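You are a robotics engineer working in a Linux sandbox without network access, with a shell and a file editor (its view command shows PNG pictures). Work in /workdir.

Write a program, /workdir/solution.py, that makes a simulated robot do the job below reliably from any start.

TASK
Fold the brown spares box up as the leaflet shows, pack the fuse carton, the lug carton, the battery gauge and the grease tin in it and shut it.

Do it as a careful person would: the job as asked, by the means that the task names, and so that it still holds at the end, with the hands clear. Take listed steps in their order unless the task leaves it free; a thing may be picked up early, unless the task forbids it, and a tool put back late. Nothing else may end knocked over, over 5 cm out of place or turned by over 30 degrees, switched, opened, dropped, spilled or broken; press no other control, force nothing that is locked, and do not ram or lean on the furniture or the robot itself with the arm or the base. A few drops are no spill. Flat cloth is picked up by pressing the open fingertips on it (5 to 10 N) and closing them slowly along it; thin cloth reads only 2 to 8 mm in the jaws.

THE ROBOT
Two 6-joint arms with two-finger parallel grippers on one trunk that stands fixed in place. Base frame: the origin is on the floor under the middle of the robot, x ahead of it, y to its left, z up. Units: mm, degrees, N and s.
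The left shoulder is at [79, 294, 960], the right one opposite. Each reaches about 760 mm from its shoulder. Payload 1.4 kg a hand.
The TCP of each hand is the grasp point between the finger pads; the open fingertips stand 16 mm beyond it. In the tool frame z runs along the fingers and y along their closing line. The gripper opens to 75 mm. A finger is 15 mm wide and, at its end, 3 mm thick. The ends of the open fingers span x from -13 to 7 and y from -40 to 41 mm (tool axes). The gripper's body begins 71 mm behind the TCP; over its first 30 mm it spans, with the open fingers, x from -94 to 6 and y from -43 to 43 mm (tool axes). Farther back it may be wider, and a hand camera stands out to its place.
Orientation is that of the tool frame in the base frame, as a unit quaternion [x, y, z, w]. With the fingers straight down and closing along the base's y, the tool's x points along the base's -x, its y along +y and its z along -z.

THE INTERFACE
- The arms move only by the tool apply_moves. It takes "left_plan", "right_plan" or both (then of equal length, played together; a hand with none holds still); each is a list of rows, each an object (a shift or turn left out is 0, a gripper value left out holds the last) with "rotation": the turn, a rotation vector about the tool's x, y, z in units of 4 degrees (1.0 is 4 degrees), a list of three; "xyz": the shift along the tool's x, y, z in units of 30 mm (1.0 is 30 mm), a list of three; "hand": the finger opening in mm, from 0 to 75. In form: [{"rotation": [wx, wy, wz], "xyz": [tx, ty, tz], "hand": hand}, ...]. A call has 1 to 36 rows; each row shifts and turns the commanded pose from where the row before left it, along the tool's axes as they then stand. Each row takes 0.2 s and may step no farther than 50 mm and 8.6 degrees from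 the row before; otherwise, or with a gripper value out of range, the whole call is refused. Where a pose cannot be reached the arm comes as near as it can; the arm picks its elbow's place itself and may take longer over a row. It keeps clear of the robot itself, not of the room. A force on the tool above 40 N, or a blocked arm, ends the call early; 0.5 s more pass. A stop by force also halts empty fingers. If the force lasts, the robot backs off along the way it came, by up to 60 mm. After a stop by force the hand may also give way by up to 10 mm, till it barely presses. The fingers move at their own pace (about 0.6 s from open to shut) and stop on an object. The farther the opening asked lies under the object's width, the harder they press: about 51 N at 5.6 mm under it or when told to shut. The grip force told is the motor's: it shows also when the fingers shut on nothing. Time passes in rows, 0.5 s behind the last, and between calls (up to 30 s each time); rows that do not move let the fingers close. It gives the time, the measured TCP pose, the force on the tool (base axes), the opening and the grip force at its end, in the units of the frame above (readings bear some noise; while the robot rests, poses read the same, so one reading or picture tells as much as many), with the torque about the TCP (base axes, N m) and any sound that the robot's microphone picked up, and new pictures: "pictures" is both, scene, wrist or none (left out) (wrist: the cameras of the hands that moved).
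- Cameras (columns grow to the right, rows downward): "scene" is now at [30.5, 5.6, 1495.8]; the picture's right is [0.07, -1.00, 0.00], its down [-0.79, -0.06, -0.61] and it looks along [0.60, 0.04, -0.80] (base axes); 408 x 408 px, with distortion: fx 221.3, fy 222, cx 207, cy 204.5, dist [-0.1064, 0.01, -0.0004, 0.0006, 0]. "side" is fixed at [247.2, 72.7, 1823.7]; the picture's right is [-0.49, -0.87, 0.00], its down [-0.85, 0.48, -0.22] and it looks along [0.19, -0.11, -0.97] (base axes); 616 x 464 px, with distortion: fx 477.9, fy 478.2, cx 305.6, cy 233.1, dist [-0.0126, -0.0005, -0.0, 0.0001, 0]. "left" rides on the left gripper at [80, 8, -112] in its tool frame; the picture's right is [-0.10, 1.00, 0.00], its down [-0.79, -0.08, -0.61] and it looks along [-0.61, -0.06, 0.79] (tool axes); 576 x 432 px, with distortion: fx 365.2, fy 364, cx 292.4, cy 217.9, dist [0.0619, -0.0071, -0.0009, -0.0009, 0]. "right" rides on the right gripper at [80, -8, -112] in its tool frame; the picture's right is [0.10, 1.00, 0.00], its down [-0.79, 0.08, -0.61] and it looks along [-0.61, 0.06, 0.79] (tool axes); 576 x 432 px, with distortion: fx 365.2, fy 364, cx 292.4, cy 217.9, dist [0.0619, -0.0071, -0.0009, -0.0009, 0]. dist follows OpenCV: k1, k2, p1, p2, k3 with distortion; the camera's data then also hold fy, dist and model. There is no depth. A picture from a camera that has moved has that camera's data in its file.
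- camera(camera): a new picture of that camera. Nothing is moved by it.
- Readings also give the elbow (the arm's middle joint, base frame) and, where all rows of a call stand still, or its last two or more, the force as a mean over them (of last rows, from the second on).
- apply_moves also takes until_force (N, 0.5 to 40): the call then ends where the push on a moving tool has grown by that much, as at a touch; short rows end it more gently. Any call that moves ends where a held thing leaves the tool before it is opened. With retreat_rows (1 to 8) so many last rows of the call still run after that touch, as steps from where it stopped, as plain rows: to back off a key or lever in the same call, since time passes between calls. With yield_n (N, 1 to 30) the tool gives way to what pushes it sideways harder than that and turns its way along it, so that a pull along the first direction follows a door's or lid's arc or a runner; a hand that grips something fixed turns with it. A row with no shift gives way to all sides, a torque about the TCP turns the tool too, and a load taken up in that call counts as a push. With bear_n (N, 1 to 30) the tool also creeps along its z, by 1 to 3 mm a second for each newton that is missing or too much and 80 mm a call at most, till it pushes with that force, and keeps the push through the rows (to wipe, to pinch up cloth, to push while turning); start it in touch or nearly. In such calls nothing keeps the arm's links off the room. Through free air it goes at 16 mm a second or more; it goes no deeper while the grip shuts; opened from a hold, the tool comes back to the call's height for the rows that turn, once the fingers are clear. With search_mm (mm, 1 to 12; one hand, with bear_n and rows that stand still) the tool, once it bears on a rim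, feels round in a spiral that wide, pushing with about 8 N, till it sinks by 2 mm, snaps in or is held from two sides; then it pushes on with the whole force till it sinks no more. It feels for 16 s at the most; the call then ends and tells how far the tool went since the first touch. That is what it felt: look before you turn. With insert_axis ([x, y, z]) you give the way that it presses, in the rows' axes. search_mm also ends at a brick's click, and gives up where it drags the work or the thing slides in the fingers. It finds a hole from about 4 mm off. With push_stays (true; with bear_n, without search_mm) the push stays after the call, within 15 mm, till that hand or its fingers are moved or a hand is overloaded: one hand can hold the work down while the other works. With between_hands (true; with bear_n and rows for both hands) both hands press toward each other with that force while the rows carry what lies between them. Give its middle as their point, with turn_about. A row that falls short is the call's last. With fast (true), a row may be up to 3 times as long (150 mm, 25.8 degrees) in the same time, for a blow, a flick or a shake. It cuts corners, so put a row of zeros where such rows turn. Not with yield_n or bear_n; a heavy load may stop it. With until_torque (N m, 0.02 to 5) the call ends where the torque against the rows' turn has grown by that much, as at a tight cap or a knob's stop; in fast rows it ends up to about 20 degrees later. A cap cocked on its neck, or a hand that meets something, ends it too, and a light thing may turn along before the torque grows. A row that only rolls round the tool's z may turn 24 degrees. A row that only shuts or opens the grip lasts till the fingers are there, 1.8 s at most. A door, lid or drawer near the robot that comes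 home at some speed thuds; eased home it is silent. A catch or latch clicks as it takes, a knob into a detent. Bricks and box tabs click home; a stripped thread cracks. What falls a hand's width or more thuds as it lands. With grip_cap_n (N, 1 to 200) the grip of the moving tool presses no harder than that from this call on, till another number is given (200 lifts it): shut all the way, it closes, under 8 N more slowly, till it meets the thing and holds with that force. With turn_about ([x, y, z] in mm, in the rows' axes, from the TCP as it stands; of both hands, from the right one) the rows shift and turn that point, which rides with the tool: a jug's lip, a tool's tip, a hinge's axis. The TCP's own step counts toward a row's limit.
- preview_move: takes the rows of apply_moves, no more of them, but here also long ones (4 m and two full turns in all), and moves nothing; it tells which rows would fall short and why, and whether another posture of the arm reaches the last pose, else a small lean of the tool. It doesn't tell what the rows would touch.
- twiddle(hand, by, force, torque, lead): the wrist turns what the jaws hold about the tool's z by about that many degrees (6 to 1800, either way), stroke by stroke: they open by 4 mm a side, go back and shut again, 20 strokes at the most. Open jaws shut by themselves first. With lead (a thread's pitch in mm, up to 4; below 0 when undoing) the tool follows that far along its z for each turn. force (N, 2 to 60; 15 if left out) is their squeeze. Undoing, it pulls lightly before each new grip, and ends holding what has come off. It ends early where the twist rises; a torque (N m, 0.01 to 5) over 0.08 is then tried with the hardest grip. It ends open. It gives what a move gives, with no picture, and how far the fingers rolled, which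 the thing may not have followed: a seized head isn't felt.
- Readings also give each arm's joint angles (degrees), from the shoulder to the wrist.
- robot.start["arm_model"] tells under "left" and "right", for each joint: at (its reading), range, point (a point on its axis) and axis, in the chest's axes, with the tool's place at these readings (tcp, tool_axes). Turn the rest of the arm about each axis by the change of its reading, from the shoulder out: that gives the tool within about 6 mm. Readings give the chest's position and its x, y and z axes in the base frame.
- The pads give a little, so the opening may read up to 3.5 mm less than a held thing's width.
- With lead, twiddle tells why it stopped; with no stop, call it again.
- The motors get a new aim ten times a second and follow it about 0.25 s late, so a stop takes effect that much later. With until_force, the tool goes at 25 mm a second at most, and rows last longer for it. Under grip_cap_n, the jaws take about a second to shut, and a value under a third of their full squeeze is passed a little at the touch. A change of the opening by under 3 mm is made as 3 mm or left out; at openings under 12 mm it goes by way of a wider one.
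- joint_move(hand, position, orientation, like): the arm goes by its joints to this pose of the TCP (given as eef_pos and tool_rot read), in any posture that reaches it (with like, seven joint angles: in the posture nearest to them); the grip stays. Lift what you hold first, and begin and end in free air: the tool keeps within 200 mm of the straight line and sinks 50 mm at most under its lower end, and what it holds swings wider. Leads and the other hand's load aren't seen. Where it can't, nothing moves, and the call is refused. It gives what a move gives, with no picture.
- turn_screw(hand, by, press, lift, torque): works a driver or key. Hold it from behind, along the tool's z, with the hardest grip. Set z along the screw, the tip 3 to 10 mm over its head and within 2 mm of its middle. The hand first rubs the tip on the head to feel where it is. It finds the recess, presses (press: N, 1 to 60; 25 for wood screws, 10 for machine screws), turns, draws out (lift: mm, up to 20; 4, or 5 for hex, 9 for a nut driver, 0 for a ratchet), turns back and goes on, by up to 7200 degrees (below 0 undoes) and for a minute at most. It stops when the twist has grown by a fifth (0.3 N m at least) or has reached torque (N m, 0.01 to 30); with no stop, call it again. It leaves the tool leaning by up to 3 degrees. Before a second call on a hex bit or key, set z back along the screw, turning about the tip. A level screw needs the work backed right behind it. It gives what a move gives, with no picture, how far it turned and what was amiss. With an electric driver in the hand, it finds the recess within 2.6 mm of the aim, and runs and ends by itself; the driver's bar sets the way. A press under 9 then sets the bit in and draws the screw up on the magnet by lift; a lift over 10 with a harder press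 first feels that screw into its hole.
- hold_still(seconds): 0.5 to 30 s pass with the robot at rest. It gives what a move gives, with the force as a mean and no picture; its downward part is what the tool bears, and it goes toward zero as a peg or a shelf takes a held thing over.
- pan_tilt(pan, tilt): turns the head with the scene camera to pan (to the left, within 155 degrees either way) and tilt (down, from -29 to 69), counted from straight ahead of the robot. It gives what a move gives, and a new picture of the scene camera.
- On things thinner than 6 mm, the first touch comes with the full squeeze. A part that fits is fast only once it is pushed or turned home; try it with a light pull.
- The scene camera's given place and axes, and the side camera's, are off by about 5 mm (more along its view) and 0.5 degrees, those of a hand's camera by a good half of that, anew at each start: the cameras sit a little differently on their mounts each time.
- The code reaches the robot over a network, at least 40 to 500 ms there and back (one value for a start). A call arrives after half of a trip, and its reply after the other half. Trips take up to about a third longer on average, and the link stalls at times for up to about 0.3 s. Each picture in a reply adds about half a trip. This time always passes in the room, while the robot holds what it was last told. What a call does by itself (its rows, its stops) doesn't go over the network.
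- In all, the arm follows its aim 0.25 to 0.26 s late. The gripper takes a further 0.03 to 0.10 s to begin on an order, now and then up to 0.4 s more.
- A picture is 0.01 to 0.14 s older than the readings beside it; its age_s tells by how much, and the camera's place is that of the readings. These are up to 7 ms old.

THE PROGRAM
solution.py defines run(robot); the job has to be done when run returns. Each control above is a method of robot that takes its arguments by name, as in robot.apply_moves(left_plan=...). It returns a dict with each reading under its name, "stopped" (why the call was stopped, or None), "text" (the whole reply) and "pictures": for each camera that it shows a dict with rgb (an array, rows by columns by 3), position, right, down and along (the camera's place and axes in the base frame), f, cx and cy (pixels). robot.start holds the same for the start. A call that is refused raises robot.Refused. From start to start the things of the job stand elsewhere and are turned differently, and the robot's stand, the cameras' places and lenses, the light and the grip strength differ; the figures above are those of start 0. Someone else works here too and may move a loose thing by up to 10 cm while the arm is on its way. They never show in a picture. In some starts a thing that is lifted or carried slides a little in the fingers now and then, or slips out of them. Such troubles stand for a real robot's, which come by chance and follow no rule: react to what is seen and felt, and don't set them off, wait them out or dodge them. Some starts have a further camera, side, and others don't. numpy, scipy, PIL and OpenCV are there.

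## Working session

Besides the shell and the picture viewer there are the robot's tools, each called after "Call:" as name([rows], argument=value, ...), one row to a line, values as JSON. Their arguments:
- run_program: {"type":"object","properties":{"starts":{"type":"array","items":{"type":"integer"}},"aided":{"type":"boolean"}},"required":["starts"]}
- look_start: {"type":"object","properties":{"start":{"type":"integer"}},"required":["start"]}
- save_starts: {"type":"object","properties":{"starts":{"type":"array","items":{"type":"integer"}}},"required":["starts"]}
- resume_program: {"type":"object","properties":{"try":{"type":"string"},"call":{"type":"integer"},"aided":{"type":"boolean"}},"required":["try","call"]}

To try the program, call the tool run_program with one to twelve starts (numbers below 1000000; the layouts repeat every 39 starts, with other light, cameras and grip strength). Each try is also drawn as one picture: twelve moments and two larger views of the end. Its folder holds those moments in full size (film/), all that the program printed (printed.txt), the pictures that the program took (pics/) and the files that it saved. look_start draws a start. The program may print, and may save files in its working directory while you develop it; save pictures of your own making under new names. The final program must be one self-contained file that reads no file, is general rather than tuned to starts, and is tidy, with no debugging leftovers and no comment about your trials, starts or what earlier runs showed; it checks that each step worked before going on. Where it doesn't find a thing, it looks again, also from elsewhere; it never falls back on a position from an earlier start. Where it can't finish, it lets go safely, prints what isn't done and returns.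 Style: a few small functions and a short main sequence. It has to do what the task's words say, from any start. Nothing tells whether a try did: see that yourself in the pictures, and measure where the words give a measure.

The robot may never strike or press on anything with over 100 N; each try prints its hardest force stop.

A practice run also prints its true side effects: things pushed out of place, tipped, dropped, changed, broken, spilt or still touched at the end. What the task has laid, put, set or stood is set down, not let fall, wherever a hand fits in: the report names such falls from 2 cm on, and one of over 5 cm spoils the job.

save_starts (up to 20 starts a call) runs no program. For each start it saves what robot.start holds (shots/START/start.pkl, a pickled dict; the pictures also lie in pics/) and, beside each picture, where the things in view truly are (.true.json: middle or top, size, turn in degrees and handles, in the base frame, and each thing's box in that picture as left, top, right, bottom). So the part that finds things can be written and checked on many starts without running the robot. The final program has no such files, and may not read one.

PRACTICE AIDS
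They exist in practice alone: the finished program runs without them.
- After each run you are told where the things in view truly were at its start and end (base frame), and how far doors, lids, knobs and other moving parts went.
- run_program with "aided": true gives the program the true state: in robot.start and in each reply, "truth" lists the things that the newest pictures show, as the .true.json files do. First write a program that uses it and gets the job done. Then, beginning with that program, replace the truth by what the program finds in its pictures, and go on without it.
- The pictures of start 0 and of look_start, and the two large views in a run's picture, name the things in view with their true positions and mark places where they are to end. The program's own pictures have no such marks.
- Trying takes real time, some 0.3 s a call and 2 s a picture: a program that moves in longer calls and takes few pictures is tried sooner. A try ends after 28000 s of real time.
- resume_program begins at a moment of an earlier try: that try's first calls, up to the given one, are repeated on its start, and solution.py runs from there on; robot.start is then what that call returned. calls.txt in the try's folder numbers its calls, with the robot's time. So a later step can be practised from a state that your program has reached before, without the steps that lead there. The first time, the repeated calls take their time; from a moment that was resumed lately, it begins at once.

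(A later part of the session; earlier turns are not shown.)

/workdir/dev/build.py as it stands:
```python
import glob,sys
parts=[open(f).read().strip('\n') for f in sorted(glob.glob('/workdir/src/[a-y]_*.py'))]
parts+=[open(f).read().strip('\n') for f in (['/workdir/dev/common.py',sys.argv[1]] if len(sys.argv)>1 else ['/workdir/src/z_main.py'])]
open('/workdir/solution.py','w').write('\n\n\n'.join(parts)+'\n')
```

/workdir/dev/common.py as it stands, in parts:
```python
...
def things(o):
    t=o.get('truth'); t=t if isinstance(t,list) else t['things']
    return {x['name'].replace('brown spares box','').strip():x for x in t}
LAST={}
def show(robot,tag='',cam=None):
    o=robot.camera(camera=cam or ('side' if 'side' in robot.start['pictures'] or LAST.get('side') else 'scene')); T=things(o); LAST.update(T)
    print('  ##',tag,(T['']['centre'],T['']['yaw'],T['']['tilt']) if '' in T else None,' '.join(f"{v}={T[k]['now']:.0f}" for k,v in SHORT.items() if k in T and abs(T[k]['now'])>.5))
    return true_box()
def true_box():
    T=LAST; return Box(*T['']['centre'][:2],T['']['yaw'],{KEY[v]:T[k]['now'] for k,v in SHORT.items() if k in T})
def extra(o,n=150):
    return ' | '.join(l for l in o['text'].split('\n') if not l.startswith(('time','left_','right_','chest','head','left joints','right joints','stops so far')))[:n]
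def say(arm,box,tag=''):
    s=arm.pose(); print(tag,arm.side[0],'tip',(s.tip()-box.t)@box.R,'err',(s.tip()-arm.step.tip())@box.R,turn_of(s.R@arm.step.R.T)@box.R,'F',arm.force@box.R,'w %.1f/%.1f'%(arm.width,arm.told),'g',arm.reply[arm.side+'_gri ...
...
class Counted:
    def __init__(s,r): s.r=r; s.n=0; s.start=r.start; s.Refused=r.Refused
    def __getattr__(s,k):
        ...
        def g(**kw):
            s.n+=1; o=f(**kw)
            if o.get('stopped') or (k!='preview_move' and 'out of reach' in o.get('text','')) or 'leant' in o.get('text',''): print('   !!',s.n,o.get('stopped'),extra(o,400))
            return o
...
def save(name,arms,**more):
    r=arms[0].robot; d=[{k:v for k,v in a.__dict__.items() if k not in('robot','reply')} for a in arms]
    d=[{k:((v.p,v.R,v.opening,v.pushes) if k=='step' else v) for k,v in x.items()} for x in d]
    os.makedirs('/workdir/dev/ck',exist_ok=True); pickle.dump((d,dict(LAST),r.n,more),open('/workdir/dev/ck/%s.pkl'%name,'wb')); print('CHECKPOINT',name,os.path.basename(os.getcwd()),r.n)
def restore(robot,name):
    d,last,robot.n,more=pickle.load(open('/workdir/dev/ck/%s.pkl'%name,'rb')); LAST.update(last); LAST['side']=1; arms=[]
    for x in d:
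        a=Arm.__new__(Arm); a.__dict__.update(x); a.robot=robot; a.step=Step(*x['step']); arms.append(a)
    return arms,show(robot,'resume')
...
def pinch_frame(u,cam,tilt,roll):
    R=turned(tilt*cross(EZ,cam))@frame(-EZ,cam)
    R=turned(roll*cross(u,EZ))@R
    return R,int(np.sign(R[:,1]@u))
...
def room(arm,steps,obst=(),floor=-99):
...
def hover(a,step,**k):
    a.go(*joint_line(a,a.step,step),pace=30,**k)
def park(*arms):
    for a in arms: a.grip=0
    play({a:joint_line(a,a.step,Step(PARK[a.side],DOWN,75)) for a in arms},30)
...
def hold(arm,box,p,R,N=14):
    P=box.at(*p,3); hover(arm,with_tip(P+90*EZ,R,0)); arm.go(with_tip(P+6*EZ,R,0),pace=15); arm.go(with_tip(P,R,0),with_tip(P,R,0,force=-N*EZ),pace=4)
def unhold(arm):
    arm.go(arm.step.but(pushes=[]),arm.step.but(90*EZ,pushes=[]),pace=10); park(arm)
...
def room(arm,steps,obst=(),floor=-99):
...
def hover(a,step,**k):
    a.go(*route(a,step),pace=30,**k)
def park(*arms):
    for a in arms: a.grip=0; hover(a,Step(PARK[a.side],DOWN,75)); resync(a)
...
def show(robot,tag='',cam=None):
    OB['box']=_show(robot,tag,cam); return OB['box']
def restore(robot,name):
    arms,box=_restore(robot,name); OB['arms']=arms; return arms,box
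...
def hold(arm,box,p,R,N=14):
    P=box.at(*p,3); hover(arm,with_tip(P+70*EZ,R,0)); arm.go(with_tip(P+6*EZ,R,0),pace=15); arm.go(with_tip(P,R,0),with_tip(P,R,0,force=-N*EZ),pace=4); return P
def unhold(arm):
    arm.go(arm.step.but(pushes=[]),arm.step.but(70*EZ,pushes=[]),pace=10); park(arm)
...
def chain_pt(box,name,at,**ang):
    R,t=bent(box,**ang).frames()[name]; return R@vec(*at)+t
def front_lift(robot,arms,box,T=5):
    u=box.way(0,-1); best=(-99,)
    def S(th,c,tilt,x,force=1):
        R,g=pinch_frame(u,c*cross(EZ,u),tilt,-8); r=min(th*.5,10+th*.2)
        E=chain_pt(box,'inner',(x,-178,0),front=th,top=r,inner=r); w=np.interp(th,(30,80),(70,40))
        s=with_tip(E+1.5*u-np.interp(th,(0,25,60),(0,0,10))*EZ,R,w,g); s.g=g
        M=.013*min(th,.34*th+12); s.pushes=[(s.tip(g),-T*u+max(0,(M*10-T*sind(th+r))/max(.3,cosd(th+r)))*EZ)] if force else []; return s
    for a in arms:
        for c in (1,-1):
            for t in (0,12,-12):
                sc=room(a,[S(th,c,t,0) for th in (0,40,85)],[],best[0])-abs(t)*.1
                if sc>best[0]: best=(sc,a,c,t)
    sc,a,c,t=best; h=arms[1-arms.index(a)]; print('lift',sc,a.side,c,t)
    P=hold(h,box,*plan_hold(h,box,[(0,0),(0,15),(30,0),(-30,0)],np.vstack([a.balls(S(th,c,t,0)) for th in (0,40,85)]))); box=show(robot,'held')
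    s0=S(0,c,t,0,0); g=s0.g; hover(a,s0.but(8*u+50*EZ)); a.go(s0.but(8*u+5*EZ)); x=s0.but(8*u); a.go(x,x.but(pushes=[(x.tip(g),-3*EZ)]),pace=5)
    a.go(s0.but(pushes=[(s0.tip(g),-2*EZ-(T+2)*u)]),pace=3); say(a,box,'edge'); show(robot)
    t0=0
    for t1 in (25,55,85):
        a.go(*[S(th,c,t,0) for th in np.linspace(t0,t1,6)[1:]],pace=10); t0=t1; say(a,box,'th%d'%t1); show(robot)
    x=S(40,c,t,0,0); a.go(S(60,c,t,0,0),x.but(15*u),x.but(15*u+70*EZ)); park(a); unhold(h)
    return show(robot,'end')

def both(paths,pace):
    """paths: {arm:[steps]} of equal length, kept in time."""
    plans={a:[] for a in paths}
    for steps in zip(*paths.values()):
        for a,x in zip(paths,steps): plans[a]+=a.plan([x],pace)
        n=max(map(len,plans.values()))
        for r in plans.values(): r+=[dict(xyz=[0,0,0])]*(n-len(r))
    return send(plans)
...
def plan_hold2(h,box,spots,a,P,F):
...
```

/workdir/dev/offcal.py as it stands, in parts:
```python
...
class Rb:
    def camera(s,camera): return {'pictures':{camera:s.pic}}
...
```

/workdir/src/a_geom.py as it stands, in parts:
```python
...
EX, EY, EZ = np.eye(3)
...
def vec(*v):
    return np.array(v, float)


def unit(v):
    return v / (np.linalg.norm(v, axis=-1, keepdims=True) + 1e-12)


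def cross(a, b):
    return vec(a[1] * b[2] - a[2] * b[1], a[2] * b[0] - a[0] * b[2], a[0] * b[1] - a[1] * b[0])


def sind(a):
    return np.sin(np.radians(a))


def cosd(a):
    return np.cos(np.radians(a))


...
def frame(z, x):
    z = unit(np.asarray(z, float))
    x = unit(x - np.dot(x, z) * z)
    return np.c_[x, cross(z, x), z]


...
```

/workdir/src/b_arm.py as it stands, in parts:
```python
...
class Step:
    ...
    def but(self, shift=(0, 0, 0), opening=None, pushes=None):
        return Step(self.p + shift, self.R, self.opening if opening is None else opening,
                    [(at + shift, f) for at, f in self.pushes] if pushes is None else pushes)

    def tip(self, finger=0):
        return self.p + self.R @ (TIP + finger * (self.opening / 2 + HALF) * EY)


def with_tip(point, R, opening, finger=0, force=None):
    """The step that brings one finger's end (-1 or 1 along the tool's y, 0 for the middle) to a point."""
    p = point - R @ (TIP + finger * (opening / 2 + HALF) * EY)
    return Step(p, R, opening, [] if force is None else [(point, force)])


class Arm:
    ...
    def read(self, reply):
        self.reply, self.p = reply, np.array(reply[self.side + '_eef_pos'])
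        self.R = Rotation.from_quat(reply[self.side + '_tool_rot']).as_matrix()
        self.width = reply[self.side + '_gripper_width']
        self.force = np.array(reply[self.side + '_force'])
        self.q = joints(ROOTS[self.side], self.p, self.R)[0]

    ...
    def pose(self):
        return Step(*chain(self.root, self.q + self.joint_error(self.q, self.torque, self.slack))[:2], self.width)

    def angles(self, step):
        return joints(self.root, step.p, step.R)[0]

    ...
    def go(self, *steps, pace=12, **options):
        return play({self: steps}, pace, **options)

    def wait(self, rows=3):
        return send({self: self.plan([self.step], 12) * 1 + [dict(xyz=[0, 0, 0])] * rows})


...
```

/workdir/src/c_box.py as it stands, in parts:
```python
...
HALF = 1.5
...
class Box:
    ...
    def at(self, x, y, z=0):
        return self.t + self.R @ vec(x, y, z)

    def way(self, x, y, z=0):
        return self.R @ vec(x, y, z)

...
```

Call:
resume_program(try="031_start1", call=18, aided=true)

```text
start 1: the program ran to its end; ended at 155 s after 35 calls; force stops 0; side effects: none; picture: runs/034_start1/film.png
truly, at the start (base frame, mm): brown spares box middle [319.0, 90.0, 741.0], turned 176.0 degrees; fuse carton middle [310.0, 347.0, 749.0], turned -131.0 degrees; brown spares box inside top [319.0, 88.0, 743.0], turned 176.0 degrees; lug carton middle [359.0, 444.0, 750.0], turned -39.0 degrees; battery gauge middle [385.0, -407.0, 750.0], turned -174.0 degrees; grease tin middle [508.0, -290.0, 749.0], turned -113.0 degrees; brown spares box lid middle [305.0, -106.0, 741.0], turned to 0.0 degrees (shut 90.0, open 0.0); brown spares box lid flap middle [298.0, -196.0, 741.0], turned to 0.0 degrees (shut 90.0, open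 0.0); brown spares box left lid wing middle [414.0, -117.0, 741.0], turned to 0.0 degrees (shut 90.0, open 0.0); brown spares box back wall middle [311.0, -10.0, 741.0], turned to -0.0 degrees (shut 90.0, open 0.0); brown spares box right lid wing middle [194.0, -101.0, 741.0], turned to 0.0 degrees (shut 90.0, open 0.0); brown spares box front wall middle [326.0, 191.0, 741.0], turned to -0.0 degrees (shut 90.0, open 0.0); brown spares box wall top middle [328.0, 218.0, 741.0], turned to -0.0 degrees (shut 90.0, open 0.0); brown spares box right front ear middle [206.0, 201.0, 741.0], turned to -0.0 degrees (shut 90.0, open 0.0); brown spares box inner wall middle [330.0, 245.0, 741.0], turned to 0.0 degrees (shut 90.0, open 0.0); brown spares box left back ear middle [432.0, -18.0, 741.0], turned to 0.0 degrees (shut 90.0, open 0.0)
truly, at the end (base frame, mm): brown spares box middle [385.0, 11.0, 741.0], turned 175.0 degrees; fuse carton middle [310.0, 347.0, 749.0], turned -131.0 degrees; brown spares box inside top [385.0, 10.0, 743.0], turned 175.0 degrees; lug carton middle [359.0, 444.0, 750.0], turned -39.0 degrees; battery gauge middle [385.0, -407.0, 750.0], turned -174.0 degrees; grease tin middle [508.0, -290.0, 749.0], turned -113.0 degrees; brown spares box lid flap middle [360.0, -275.0, 742.0], turned to 0.4 degrees (shut 90.0, open 0.0); brown spares box lid middle [368.0, -184.0, 742.0], turned to -0.0 degrees (shut 90.0, open 0.0); brown spares box right lid wing middle [257.0, -178.0, 742.0], turned to 0.3 degrees (shut 90.0, open 0.0); brown spares box inner wall middle [399.0, 166.0, 742.0], turned to 0.2 degrees (shut 90.0, open 0.0); brown spares box left lid wing middle [477.0, -197.0, 742.0], turned to 0.2 degrees (shut 90.0, open 0.0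); brown spares box wall top middle [396.0, 139.0, 742.0], turned to -0.2 degrees (shut 90.0, open 0.0); brown spares box right front ear middle [274.0, 124.0, 742.0], turned to 0.2 degrees (shut 90.0, open 0.0); brown spares box front wall middle [394.0, 112.0, 742.0], turned to 0.5 degrees (shut 90.0, open 0.0); brown spares box back wall middle [376.0, -89.0, 742.0], turned to 0.0 degrees (shut 90.0, open 0.0); brown spares box right back ear middle [256.0, -78.0, 742.0], turned to 0.2 degrees (shut 90.0, open 0.0)
truly, parts that move: brown spares box lid turns from 90 (shut) to 0 (open) degrees: 0 at the start, 0 to 0 on the way, -0 at the end; brown spares box lid flap turns from 90 (shut) to 0 (open) degrees: 0 at the start, 0 to 0.4 on the way, 0.4 at the end; brown spares box left lid wing turns from 90 (shut) to 0 (open) degrees: 0 at the start, 0 to 0.3 on the way, 0.2 at the end; brown spares box back wall turns from 90 (shut) to 0 (open) degrees: -0 at the start, -0 to 0.1 on the way, 0 at the end; brown spares box right lid wing turns from 90 (shut) to 0 (open) degrees: 0 at the start, 0 to 0.3 on the way, 0.3 at the end; brown spares box front wall turns from 90 (shut) to 0 (open) degrees: -0 at the start, -0 to 0.5 on the way, 0.5 at the end; brown spares box wall top turns from 90 (shut) to 0 (open) degrees: -0 at the start, -0.2 to -0 on the way, -0.2 at the end; brown spares box right front ear turns from 90 (shut) to 0 (open) degrees: -0 at the start, -0 to 0.2 on the way, 0.2 at the end
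```

```bash
cd /workdir; dev/p 300
```

```text
  ## resume ([391.0, 11.0, 742.0], 178.0, 0) 
side 1 [22.8 22. ] left -1 15 (-30, np.float64(30.0)) [ 0.  -0.5 -0.9]
  ## held ([391.0, 11.0, 741.0], 178.0, 0) 
edge l tip [ 69.1 -14.3  27. ] err [-53.2  15.7  22.6] [ 3.2 11.1  2. ] F [ 0.4  0.9 -0.2] w 46.9/47.3 g 0.1 
th8 l tip [ 65.4 -11.8  38. ] err [-56.6  18.2  26.9] [ 3.7 12.   1.5] F [ 0.2 -0.2 -1.3] w 46.9/47.3 g 0.0 
  ##  ([391.0, 11.0, 741.0], 178.0, 0) 
SLIP
  ## end ([391.0, 11.0, 741.0], 178.0, 0) 
side -1 [-35.3  23.5] right -1 30 (30, np.float64(-30.0)) [-0.   0.3 -1. ]
  ## held ([391.0, 11.0, 741.0], 178.0, 0) 
edge r tip [-120.9   27.6    3.8] err [ 1.4 -2.4 -1.2] [-0.4 -0.2  0.7] F [-12.3  -0.9   1. ] w 45.9/45.0 g 4.0 
th8 r tip [-119.8   28.6    7.6] err [ 2.2 -1.4 -4.1] [-0.1 -0.6  0.5] F [-5.5  1.7 -3.5] w 45.9/45.0 g 4.6 
  ##  ([390.0, 11.0, 741.0], 178.0, 0) ls=5
th20 r tip [-113.9   32.8   12.6] err [ 5.8  2.8 -7.3] [ 0.7 -1.6  0.1] F [-11.6  -0.6  -1.1] w 45.9/45.0 g 3.8 
  ##  ([386.0, 11.0, 741.0], 176.0, 0) ls=10
th50 r tip [-40.1  38.9  20.4] err [ 64.5   8.9 -11. ] [  4.7 -14.1   0.2] F [-4.9 -1.7 -0.6] w 45.1/45.0 g 0.0 
  ##  ([385.0, 11.0, 741.0], 175.0, 0) 
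SLIP
  ## end ([385.0, 11.0, 741.0], 175.0, 0) 
CHECKPOINT sides 034_start1 53
```

```bash
cd /workdir; cat > dev/t9.py <<'E'
def trial(robot):
    arms,box=restore(robot,'flat'); a,h=arms; s=1; u=box.way(s,0)
    R=frame(box.way(0,-.5,-.87),box.way(-1,0,0)); x=[with_tip(box.at(146,-30,0),pinch_frame(u,-cross(EZ,u),0,-9)[0],50,1,force=-12*u)]
    sc,p,R=plan_hold2(h,box,[(-10,30)],a,x,-15*EZ+5*u); print(sc)
    P=hold(h,box,p,R,16); box=show(robot,'held'); h0=h.step
    for lean,T,w,dn,tilt in ((9,8,60,4,0),(9,12,60,4,0),(4,12,70,4,0),(15,12,50,4,0),(9,12,60,4,20),(9,12,60,4,-20),(9,15,60,4,0)):
        R,g=pinch_frame(u,-cross(EZ,u),tilt,-lean); box=true_box()
        s0=with_tip(box.at(146*s,-10,2.5*abs(sind(tilt))),R,w,g); tip=s0.tip(g)
        hover(a,s0.but(6*u+50*EZ)); a.go(s0.but(6*u+5*EZ)); y=s0.but(6*u); a.go(y,y.but(pushes=[(tip,-dn*EZ)]),pace=3)
        both({a:[s0.but(pushes=[(tip,-dn*EZ-T*u)])],h:[h0.but(pushes=[(h0.tip(),-16*EZ+.45*T*u)])]},3); out=[]
        for z in (0,2,5,9,13):
            if z: a.go(s0.but(z*EZ-(48-np.sqrt(48**2-z*z))*u,pushes=[(tip,-T*u)]),pace=3)
            LAST.update(things(robot.camera(camera='left'))); LAST.update(things(robot.camera(camera='side'))); B=true_box(); p=(a.pose().tip(g)-B.t)@B.R; A=B.angles
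            out.append('%d:(%.1f %.1f) %.1f F%.0f,%.0f'%(z,p[0],p[2],48*sind(A['side',s]),a.force@u,a.force[2]))
            if p[0]<132: break
        print(lean,T,tilt,*out,'slid',((B.t-box.t)@box.R)[0].round())
        if p[0]>132: both({a:[s0.but(pushes=[(tip,-T*u)]),s0.but(pushes=[])],h:[h0,h0]},6)
        a.go(a.pose().but(5*EZ+10*u),s0.but(8*u+50*EZ)); h.go(h0); LAST.update(things(robot.camera(camera='left')))
E
cd dev; python3 build.py t9.py
```

```text
(no output)
```

Call:
resume_program(try="031_start1", call=18, aided=true)

```text
start 1: the program ran to its end; ended at 209 s after 137 calls; force stops 0; side effects: spares is still touched; picture: runs/035_start1/film.png
truly, at the start (base frame, mm): brown spares box middle [319.0, 90.0, 741.0], turned 176.0 degrees; fuse carton middle [310.0, 347.0, 749.0], turned -131.0 degrees; brown spares box inside top [319.0, 88.0, 743.0], turned 176.0 degrees; lug carton middle [359.0, 444.0, 750.0], turned -39.0 degrees; battery gauge middle [385.0, -407.0, 750.0], turned -174.0 degrees; grease tin middle [508.0, -290.0, 749.0], turned -113.0 degrees; brown spares box lid middle [305.0, -106.0, 741.0], turned to 0.0 degrees (shut 90.0, open 0.0); brown spares box lid flap middle [298.0, -196.0, 741.0], turned to 0.0 degrees (shut 90.0, open 0.0); brown spares box left lid wing middle [414.0, -117.0, 741.0], turned to 0.0 degrees (shut 90.0, open 0.0); brown spares box back wall middle [311.0, -10.0, 741.0], turned to -0.0 degrees (shut 90.0, open 0.0); brown spares box right lid wing middle [194.0, -101.0, 741.0], turned to 0.0 degrees (shut 90.0, open 0.0); brown spares box front wall middle [326.0, 191.0, 741.0], turned to -0.0 degrees (shut 90.0, open 0.0); brown spares box wall top middle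 [328.0, 218.0, 741.0], turned to -0.0 degrees (shut 90.0, open 0.0); brown spares box right front ear middle [206.0, 201.0, 741.0], turned to -0.0 degrees (shut 90.0, open 0.0); brown spares box inner wall middle [330.0, 245.0, 741.0], turned to 0.0 degrees (shut 90.0, open 0.0); brown spares box left back ear middle [432.0, -18.0, 741.0], turned to 0.0 degrees (shut 90.0, open 0.0)
truly, at the end (base frame, mm): brown spares box middle [431.0, 4.0, 741.0], turned 176.0 degrees; fuse carton middle [310.0, 347.0, 749.0], turned -131.0 degrees; brown spares box inside top [431.0, 2.0, 743.0], turned 176.0 degrees; lug carton middle [359.0, 444.0, 750.0], turned -39.0 degrees; battery gauge middle [385.0, -407.0, 750.0], turned -174.0 degrees; grease tin middle [517.0, -293.0, 749.0], turned -116.0 degrees; brown spares box right side middle [311.0, 13.0, 742.0], turned to 0.6 degrees (shut 90.0, open 0.0); brown spares box back wall middle [424.0, -96.0, 741.0], turned to 0.0 degrees (shut 90.0, open 0.0); brown spares box right back ear middle [304.0, -87.0, 742.0], turned to 0.1 degrees (shut 90.0, open 0.0); brown spares box front wall middle [439.0, 105.0, 742.0], turned to 0.1 degrees (shut 90.0, open 0.0); brown spares box right front ear middle [319.0, 115.0, 742.0], turned to 0.0 degrees (shut 90.0, open 0.0); brown spares box left side middle [552.0, -5.0, 742.0], turned to 0.3 degrees (shut 90.0, open 0.0); brown spares box wall top middle [441.0, 132.0, 742.0], turned to -0.2 degrees (shut 90.0, open 0.0); brown spares box left back ear middle [544.0, -105.0, 742.0], turned to 0.2 degrees (shut 90.0, open 0.0); brown spares box lid middle [417.0, -192.0, 741.0], turned to -0.0 degrees (shut 90.0, open 0.0); brown spares box inner wall middle [443.0, 159.0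, 742.0], turned to 0.2 degrees (shut 90.0, open 0.0)
truly, parts that move: brown spares box lid turns from 90 (shut) to 0 (open) degrees: 0 at the start, -0.1 to 0 on the way, -0 at the end; brown spares box lid flap turns from 90 (shut) to 0 (open) degrees: 0 at the start, 0 to 0.4 on the way, 0.4 at the end; brown spares box left lid wing turns from 90 (shut) to 0 (open) degrees: 0 at the start, 0 to 0.3 on the way, 0.3 at the end; brown spares box back wall turns from 90 (shut) to 0 (open) degrees: -0 at the start, -0 to 0.1 on the way, 0 at the end; brown spares box right lid wing turns from 90 (shut) to 0 (open) degrees: 0 at the start, 0 to 0.3 on the way, 0.3 at the end; brown spares box front wall turns from 90 (shut) to 0 (open) degrees: -0 at the start, -0 to 0.1 on the way, 0.1 at the end; brown spares box wall top turns from 90 (shut) to 0 (open) degrees: -0 at the start, -0.2 to -0 on the way, -0.2 at the end; brown spares box right front ear turns from 90 (shut) to 0 (open) degrees: -0 at the start, -0 to -0 on the way, 0 at the end
```

```bash
cd /workdir; dev/p 300
```

```text
  ## resume ([391.0, 11.0, 742.0], 178.0, 0) 
23.5
  ## held ([391.0, 11.0, 741.0], 178.0, 0) 
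   route left 48 16 need 12
   !! 24 None left hand out of reach, approached as far as the arm can: row 27 (row 27: the arm would meet the other arm; short by 22.0 mm and 5.0 degrees)
9 8 0 0:(145.2 0.5) 1.3 F11,-0 2:(144.9 3.1) 4.4 F10,-2 5:(144.9 3.2) 4.4 F10,-2 9:(144.8 3.3) 4.5 F11,-2 13:(144.7 3.4) 4.7 F11,-2 slid 0.0
   !! 49 None left hand out of reach, approached as far as the arm can: row 4 (row 4: the arm would meet the other arm; short by 20.0 mm and 4.0 degrees)
   !! 52 None left hand out of reach, approached as far as the arm can: row 1 (row 1: the arm would meet the other arm; short by 31.0 mm and 6.0 degrees)
   !! 55 None left hand out of reach, approached as far as the arm can: row 1 (row 1: the arm would meet the other arm; short by 31.0 mm and 6.0 degrees)
   !! 58 None left hand out of reach, approached as far as the arm can: row 1 (row 1: the arm would meet the other arm; short by 33.0 mm and 6.0 degrees)
   !! 61 None left hand out of reach, approached as far as the arm can: row 1 (row 1: the arm would meet the other arm; short by 28.0 mm and 5.0 degrees)
9 12 0 0:(143.5 -0.9) 0.0 F12,4 2:(143.5 -0.9) 0.0 F13,6 5:(143.5 -1.0) 0.0 F13,4 9:(143.4 -1.0) 0.0 F12,5 13:(143.5 -1.0) 0.0 F13,5 slid 0.0
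   !! 64 None left hand out of reach, approached as far as the arm can: row 1 (row 1: the arm would meet the other arm; short by 22.0 mm and 4.0 degrees)
   !! 65 None left hand out of reach, approached as far as the arm can: row 2 (row 2: the arm would meet the other arm; short by 11.0 mm and 1.0 degrees)
   !! 66 None right hand out of reach, approached as far as the arm can: row 1 (row 1: the arm would meet the other arm; short by 31.0 mm and 3.0 degrees)
   !! 68 None left hand out of reach, approached as far as the arm can: row 1 (row 1: the arm would meet the other arm; short by 23.0 mm and 3.0 degrees)
   !! 69 None left hand out of reach, approached as far as the arm can: row 1 (row 1: the arm would meet the other arm; short by 3.0 mm and 3.0 degrees)
   !! 71 stopped in row 1 (left hand): the arm was blocked (hand on something outside); the commanded pose is now the measured one left hand out of reach, approached as far as the arm can: row 1 (row 1: the arm would meet the other arm; short by 21.0 mm and 4.0 degrees) | right hand out of reach, ap
4 12 0 0:(149.9 -0.5) 0.3 F1,1 2:(109.0 12.0) 0.5 F2,-1 slid -38.0
   !! 78 None right hand out of reach, approached as far as the arm can: row 1 (row 1: the arm would meet the other arm; short by 33.0 mm and 3.0 degrees)
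   !! 83 None left hand out of reach, approached as far as the arm can: row 4 (row 4: the arm would meet the other arm; short by 21.0 mm and 4.0 degrees) | right hand out of reach, approached as far as the arm can: row 4 (row 4: the arm would meet the other arm; short by 9.0 mm and 2.0 degrees)
   !! 86 None left hand out of reach, approached as far as the arm can: row 1 (row 1: the arm would meet the other arm; short by 32.0 mm and 6.0 degrees)
   !! 89 None left hand out of reach, approached as far as the arm can: row 1 (row 1: the arm would meet the other arm; short by 33.0 mm and 6.0 degrees)
   !! 92 None left hand out of reach, approached as far as the arm can: row 1 (row 1: the arm would meet the other arm; short by 34.0 mm and 6.0 degrees)
   !! 95 None left hand out of reach, approached as far as the arm can: row 1 (row 1: the arm would meet the other arm; short by 30.0 mm and 5.0 degrees)
15 12 0 0:(144.0 -0.4) 0.5 F10,-0 2:(143.9 -0.3) 0.5 F10,-0 5:(143.7 -0.4) 0.6 F10,-0 9:(143.6 -0.4) 0.6 F11,-1 13:(143.5 -0.4) 0.6 F10,-1 slid -2.0
   !! 98 stopped in row 1 (left hand): the arm was blocked (hand on something outside); the commanded pose is now the measured one left hand out of reach, approached as far as the arm can: row 1 (row 1: the arm would meet the other arm; short by 18.0 mm and 3.0 degrees) | right hand out of reach, ap
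   !! 100 None right hand out of reach, approached as far as the arm can: row 1 (row 1: the arm would meet the other arm; short by 4.0 mm and 0.0 degrees)
   route left 59 13 need 10
   !! 105 None left hand out of reach, approached as far as the arm can: row 2 (row 2: the arm would meet the other arm; short by 18.0 mm and 3.0 degrees) | right hand out of reach, approached as far as the arm can: row 2 (row 2: the arm would meet the other arm; short by 10.0 mm and 2.0 degrees)
   !! 108 None left hand out of reach, approached as far as the arm can: row 1 (row 1: the arm would meet the other arm; short by 40.0 mm and 7.0 degrees)
   !! 111 None left hand out of reach, approached as far as the arm can: row 1 (row 1: the arm would meet the other arm; short by 40.0 mm and 7.0 degrees)
   !! 114 None left hand out of reach, approached as far as the arm can: row 1 (row 1: the arm would meet the other arm; short by 41.0 mm and 7.0 degrees)
   !! 117 None left hand out of reach, approached as far as the arm can: row 1 (row 1: the arm would meet the other arm; short by 37.0 mm and 6.0 degrees)
9 12 20 0:(147.7 0.5) 0.6 F4,2 2:(145.0 0.4) 0.6 F3,0 5:(144.9 0.4) 0.6 F3,1 9:(144.9 0.4) 0.6 F3,2 13:(144.9 0.4) 0.5 F3,2 slid 0.0
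   !! 120 stopped in row 2 (left hand): the arm was blocked (hand on something outside); the commanded pose is now the measured one left hand out of reach, approached as far as the arm can: row 1 (row 1: the arm would meet the other arm; short by 23.0 mm and 4.0 degrees) | right hand out of reach, a
   !! 125 None left hand out of reach, approached as far as the arm can: row 1 (row 1: the arm would meet the other arm; short by 16.0 mm and 0.0 degrees)
   !! 127 None left hand out of reach, approached as far as the arm can: row 21 (row 21: the arm would meet the other arm; short by 13.0 mm and 2.0 degrees)
   !! 128 None left hand out of reach, approached as far as the arm can: row 1 (row 1: the arm would meet the other arm; short by 3.0 mm and 2.0 degrees) | right hand out of reach, approached as far as the arm can: row 1 (row 1: the arm would meet the other arm; short by 31.0 mm and 6.0 degrees)
   !! 131 None left hand out of reach, approached as far as the arm can: row 1 (row 1: the arm would meet the other arm; short by 3.0 mm and 1.0 degrees)
   !! 134 None left hand out of reach, approached as far as the arm can: row 1 (row 1: the arm would meet the other arm; short by 3.0 mm and 1.0 degrees)
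   !! 137 None left hand out of reach, approached as far as the arm can: row 1 (row 1: the arm would meet the other arm; short by 3.0 mm and 1.0 degrees)
   !! 140 None left hand out of reach, approached as far as the arm can: row 1 (row 1: the arm would meet the other arm; short by 3.0 mm and 1.0 degrees)
9 12 -20 0:(150.6 50.0) 0.5 F1,0 2:(150.6 50.0) 0.5 F1,2 5:(150.6 50.0) 0.5 F1,0 9:(150.6 50.0) 0.5 F1,1 13:(150.6 50.0) 0.5 F2,1 slid 0.0
   !! 143 None left hand out of reach, approached as far as the arm can: row 1 (row 1: the arm would meet the other arm; short by 4.0 mm and 2.0 degrees)
   !! 145 None right hand out of reach, approached as far as the arm can: row 1 (row 1: the arm would meet the other arm; short by 32.0 mm and 3.0 degrees)
   !! 150 None left hand out of reach, approached as far as the arm can: row 3 (row 3: the arm would meet the other arm; short by 17.0 mm and 4.0 degrees)
9 15 0 0:(128.9 13.8) 0.5 F0,-1 slid 0.0
   !! 153 None left hand out of reach, approached as far as the arm can: row 5 (row 5: the arm would meet the other arm; short by 9.0 mm and 4.0 degrees)
   !! 154 stopped in row 2 (right hand): the arm was blocked (hand on something outside); the commanded pose is now the measured one right hand out of reach, approached as far as the arm can: row 1 (row 1: the arm would meet the other arm; short by 12.0 mm and 1.0 degrees) | stopped in row 2 (right 
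```

```bash
cd /workdir
python3 - <<'E'
s=open('dev/common.py').read()
s=s.replace("print('   !!',s.n,o.get('stopped'),extra(o,400))","print('   !!',s.n,o.get('stopped'),extra(o,200)); s.bad=getattr(s,'bad',0)+1; assert s.bad<3")
s=s.replace("def __init__(s,r): s.r=r; s.n=0;","def __init__(s,r): s.r=r; s.n=0; s.bad=0;")
a=s.index("def front_lift"); b=s.index("def both(")
s=s[:a]+s[b:]
s+='''
def crease(phi,rest=0): return max(0,min(phi-rest,.34*phi+12))
def plan_two(arms,box,options,spots,F):
    """options: [(cost,params,steps)]"""
    opts=sorted(((room(a,P+[P[0].but(60*EZ,pushes=[])])-cost,i,k) for i,a in enumerate(arms) for k,(cost,_,P) in enumerate(options)),reverse=True); best=(-99,)
    for sc,i,k in opts[:6]:
        if sc<best[0]: break
        s2,p,R=plan_hold2(arms[1-i],box,spots(options[k][1]),arms[i],options[k][2],F)
        if min(sc,s2)>best[0]: best=(min(sc,s2),sc,s2,i,k,p,R)
    _,sc,s2,i,k,p,R=best; print('two',vec(sc,s2),arms[i].side,options[k][1],p,box.R.T@R[:,2]); return arms[i],arms[1-i],options[k][1],p,R
def front_lift(robot,arms,box,T=6,K=.013):
    def S(box,th,c,tilt,x,lean=9,unload=0):
        u=box.way(0,-1); R,g=pinch_frame(u,c*cross(EZ,u),tilt,-lean); r=min(th*.6,5+th*.27); psi=th+2*r
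        pt=lambda d:chain_pt(box,'inner',(x,-178+d,0),front=th,top=r,inner=r); ov=np.interp(th,(12,35),(0,12))
        C=pt(0)-ov*unit(EZ+sind(lean)*u) if psi<90-lean else pt(ov); d=C-box.at(x,-76.5,HALF); e=unit(d); n=cross(cross(u,EZ),e)
        F=K*crease(th)*1000/np.linalg.norm(d)*n-T*max(0,cosd(psi))*e
        s=with_tip(C+HALF*u+2.5*abs(sind(tilt))*EZ,R,np.interp(th,(20,70),(55,25)),g,force=F*(1-unload)); s.g=g; return s
    a,h,k,p,R=plan_two(arms,box,[(abs(t)*.15,(c,t,x),[S(box,th,c,t,x) for th in (0,30,60,88)]) for c in (1,-1) for t in (0,15,-15) for x in (-25,25)],lambda k:[(-k[2],15),(-2*k[2],15)],-15*EZ)
    hold(h,box,p,R,15); box=show(robot,'held'); u=box.way(0,-1)
    s0=S(box,0,*k,unload=1); tip=s0.tip(s0.g); hover(a,s0.but(8*u+50*EZ)); a.go(s0.but(8*u+5*EZ)); x=s0.but(8*u); a.go(x,x.but(pushes=[(tip,-3*EZ)]),pace=3)
    a.go(s0.but(pushes=[(tip,-3*EZ-T*u)]),pace=3); say(a,box,'edge'); t0=0
    for t1,d in ((4,1),(14,1.5),(35,3),(60,5),(88,5)):
        a.go(*[S(box,th,*k) for th in np.linspace(t0,t1,int((t1-t0)/d)+1)[1:]],pace=12); t0=t1; say(a,box,'th%d'%t1); show(robot)
        if (a.step.tip()-a.pose().tip())@u>20: print('SLIP'); break
    else: a.go(S(box,70,*k,unload=.5),S(box,55,*k,unload=1),S(box,45,*k,unload=1))
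    a.go(a.step.but(12*u,pushes=[]),a.step.but(12*u+50*EZ,pushes=[])); park(a); unhold(h)
    return show(robot,'end')
def roll_in(robot,arms,box,K=.013):
    A=box.angles; th0,r0=A['front'],(A['top']+A['inner'])/2
    def S(box,t,c,tilt,x):
        u=box.way(0,-1); th=np.interp(t,(-1,0,1),(th0-15,th0,89)); r=np.interp(t,(0,1,2),(r0,40,90)); lean=np.interp(t,(1,1.3,1.9),(10,10,0)); R,g=pinch_frame(u,c*cross(EZ,u),tilt,-lean)
        psi=th+2*r; C=chain_pt(box,'inner',(x,-178+13,0),front=th,top=r,inner=r); n=cosd(psi)*EZ-sind(psi)*u
        y=(C-box.at(x,-78))@-u; w=np.interp(t,(1,1.3),(60,0))+np.interp(t,(1,1.3),(0,1))*(y+np.interp(t,(1.3,1.5,2),(8,0,-8)))
        F=K*crease(r,r0)*1000/36*n*np.interp(t,(1.3,1.6),(1,0))+np.interp(t,(0,1,1.2,1.4),(0,3,3,0))*-u+np.interp(t,(1.3,1.6,2),(0,1,.6))*-11*EZ
        s=with_tip(C-HALF*u*np.interp(psi,(100,200),(-1,1))+2.5*abs(sind(tilt))*EZ,R,max(w,0),-g,force=F); s.g=g; return s
    a,h,k,p,R=plan_two(arms,box,[(abs(t)*.15,(c,t,x),[S(box,v,c,t,x) for v in (-1,0,1,1.3,1.6,2)]) for c in (1,-1) for t in (0,15,-15) for x in (-25,25)],lambda k:[(-k[2],40),(-2*k[2],40)],-15*EZ)
    hold(h,box,p,R,15); box=show(robot,'held'); hover(a,S(box,-1,*k).but(40*EZ)); a.go(S(box,-1,*k)); t0=-1
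    for t1 in (0,1,1.2,1.4,1.6,1.8,2):
        a.go(*[S(box,t,*k) for t in np.linspace(t0,t1,5)[1:]],pace=8); t0=t1; say(a,box,'t%.1f'%t1); show(robot)
    a.grip=200; a.wait(); say(a,box,'shut'); show(robot); a.grip=0; a.go(a.step.but(opening=25,pushes=[])); a.wait(); a.go(a.step.but(60*EZ)); park(a); unhold(h)
    return show(robot,'end')
'''
open('dev/common.py','w').write(s)
E
cat > dev/t10.py <<'E'
def trial(robot):
    arms,box=restore(robot,'ears')
    box=front_lift(robot,arms,box); save('lift',arms)
    if box.angles['front']>30: box=roll_in(robot,arms,box); save('front',arms)
E
cd dev; python3 build.py t10.py
```

```text
(no output)
```

Call:
resume_program(try="029_start1", call=293, aided=true)

```text
start 1: the program ran to its end; ended at 703 s after 18 calls; force stops 0; side effects: none; picture: runs/036_start1/film.png
truly, at the start (base frame, mm): brown spares box middle [319.0, 90.0, 741.0], turned 176.0 degrees; fuse carton middle [310.0, 347.0, 749.0], turned -131.0 degrees; brown spares box inside top [319.0, 88.0, 743.0], turned 176.0 degrees; lug carton middle [359.0, 444.0, 750.0], turned -39.0 degrees; battery gauge middle [385.0, -407.0, 750.0], turned -174.0 degrees; grease tin middle [508.0, -290.0, 749.0], turned -113.0 degrees; brown spares box lid middle [305.0, -106.0, 741.0], turned to 0.0 degrees (shut 90.0, open 0.0); brown spares box lid flap middle [298.0, -196.0, 741.0], turned to 0.0 degrees (shut 90.0, open 0.0); brown spares box left lid wing middle [414.0, -117.0, 741.0], turned to 0.0 degrees (shut 90.0, open 0.0); brown spares box back wall middle [311.0, -10.0, 741.0], turned to -0.0 degrees (shut 90.0, open 0.0); brown spares box right lid wing middle [194.0, -101.0, 741.0], turned to 0.0 degrees (shut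 90.0, open 0.0); brown spares box front wall middle [326.0, 191.0, 741.0], turned to -0.0 degrees (shut 90.0, open 0.0); brown spares box wall top middle [328.0, 218.0, 741.0], turned to -0.0 degrees (shut 90.0, open 0.0); brown spares box right front ear middle [206.0, 201.0, 741.0], turned to -0.0 degrees (shut 90.0, open 0.0); brown spares box inner wall middle [330.0, 245.0, 741.0], turned to 0.0 degrees (shut 90.0, open 0.0); brown spares box left back ear middle [432.0, -18.0, 741.0], turned to 0.0 degrees (shut 90.0, open 0.0)
truly, at the end (base frame, mm): brown spares box middle [408.0, 7.0, 741.0], turned 179.0 degrees; fuse carton middle [310.0, 347.0, 749.0], turned -131.0 degrees; brown spares box inside top [408.0, 5.0, 743.0], turned 179.0 degrees; lug carton middle [359.0, 444.0, 750.0], turned -39.0 degrees; battery gauge middle [385.0, -407.0, 750.0], turned -174.0 degrees; grease tin middle [509.0, -290.0, 749.0], turned -113.0 degrees; brown spares box lid flap middle [405.0, -281.0, 742.0], turned to 0.4 degrees (shut 90.0, open 0.0); brown spares box right lid wing middle [295.0, -191.0, 742.0], turned to 0.5 degrees (shut 90.0, open 0.0); brown spares box lid middle [406.0, -190.0, 742.0], turned to -0.0 degrees (shut 90.0, open 0.0); brown spares box inner wall middle [409.0, 162.0, 742.0], turned to 0.1 degrees (shut 90.0, open 0.0); brown spares box wall top middle [409.0, 135.0, 742.0], turned to 0.0 degrees (shut 90.0, open 0.0); brown spares box left lid wing middle [516.0, -194.0, 742.0], turned to 0.4 degrees (shut 90.0, open 0.0); brown spares box right front ear middle [338.0, 85.0, 769.0], turned to 81.0 degrees (shut 90.0, open 0.0); brown spares box front wall middle [409.0, 108.0, 742.0], turned to 0.2 degrees (shut 90.0, open 0.0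); brown spares box right back ear middle [334.0, -70.0, 769.0], turned to 80.9 degrees (shut 90.0, open 0.0); brown spares box back wall middle [407.0, -94.0, 742.0], turned to 0.0 degrees (shut 90.0, open 0.0)
truly, parts that move: brown spares box lid turns from 90 (shut) to 0 (open) degrees: 0 at the start, -0.1 to 0 on the way, -0 at the end; brown spares box lid flap turns from 90 (shut) to 0 (open) degrees: 0 at the start, 0 to 0.5 on the way, 0.4 at the end; brown spares box left lid wing turns from 90 (shut) to 0 (open) degrees: 0 at the start, 0 to 0.4 on the way, 0.4 at the end; brown spares box back wall turns from 90 (shut) to 0 (open) degrees: -0 at the start, -0 to 0.1 on the way, 0 at the end; brown spares box right lid wing turns from 90 (shut) to 0 (open) degrees: 0 at the start, 0 to 0.5 on the way, 0.5 at the end; brown spares box front wall turns from 90 (shut) to 0 (open) degrees: -0 at the start, -0 to 4.7 on the way, 0.2 at the end; brown spares box wall top turns from 90 (shut) to 0 (open) degrees: -0 at the start, -0.1 to 2.4 on the way, 0 at the end; brown spares box right front ear turns from 90 (shut) to 0 (open) degrees: -0 at the start, -0 to 81.1 on the way, 81 at the end
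```

```bash
cd /workdir; dev/p 200
```

```text
  ## resume ([402.0, 5.0, 742.0], 179.0, 0) rfe=81 rbe=81
two [25. 22.] left (1, 0, 25) (-25, 15) [-0.2 -0.4 -0.9]
  ## held ([408.0, 7.0, 741.0], 179.0, 0) rfe=81 lfe=72 rbe=81 lbe=74 rs=83 ls=83
edge l tip [  24.5 -148.     4.2] err [-0.5  2.9 -0.3] [ 1.2 -0.1  0.3] F [ 2.1 -7.1  3.8] w 57.5/56.5 g 3.1 
th4 l tip [  25.1 -147.3   15.1] err [ 0.1  3.1 -0.7] [ 1.1 -0.2  0.2] F [-0.  -5.5 -1.8] w 57.5/56.5 g 2.3 
  ##  ([408.0, 7.0, 741.0], 179.0, 0) iw=2 wt=2 fw=5 rfe=81 lfe=72 rbe=81 lbe=74 rs=83 ls=83
th14 l tip [  24.  -119.    45.6] err [-1.  24.   3.8] [ 4.   0.4 -0.4] F [-0.7 -0.2 -1.8] w 57.0/56.5 g 0.0 
  ##  ([408.0, 7.0, 741.0], 179.0, 0) rfe=81 lfe=72 rbe=81 lbe=74 rs=83 ls=83
SLIP
  ## end ([408.0, 7.0, 741.0], 179.0, 0) rfe=81 rbe=81
CHECKPOINT lift 036_start1 311
```

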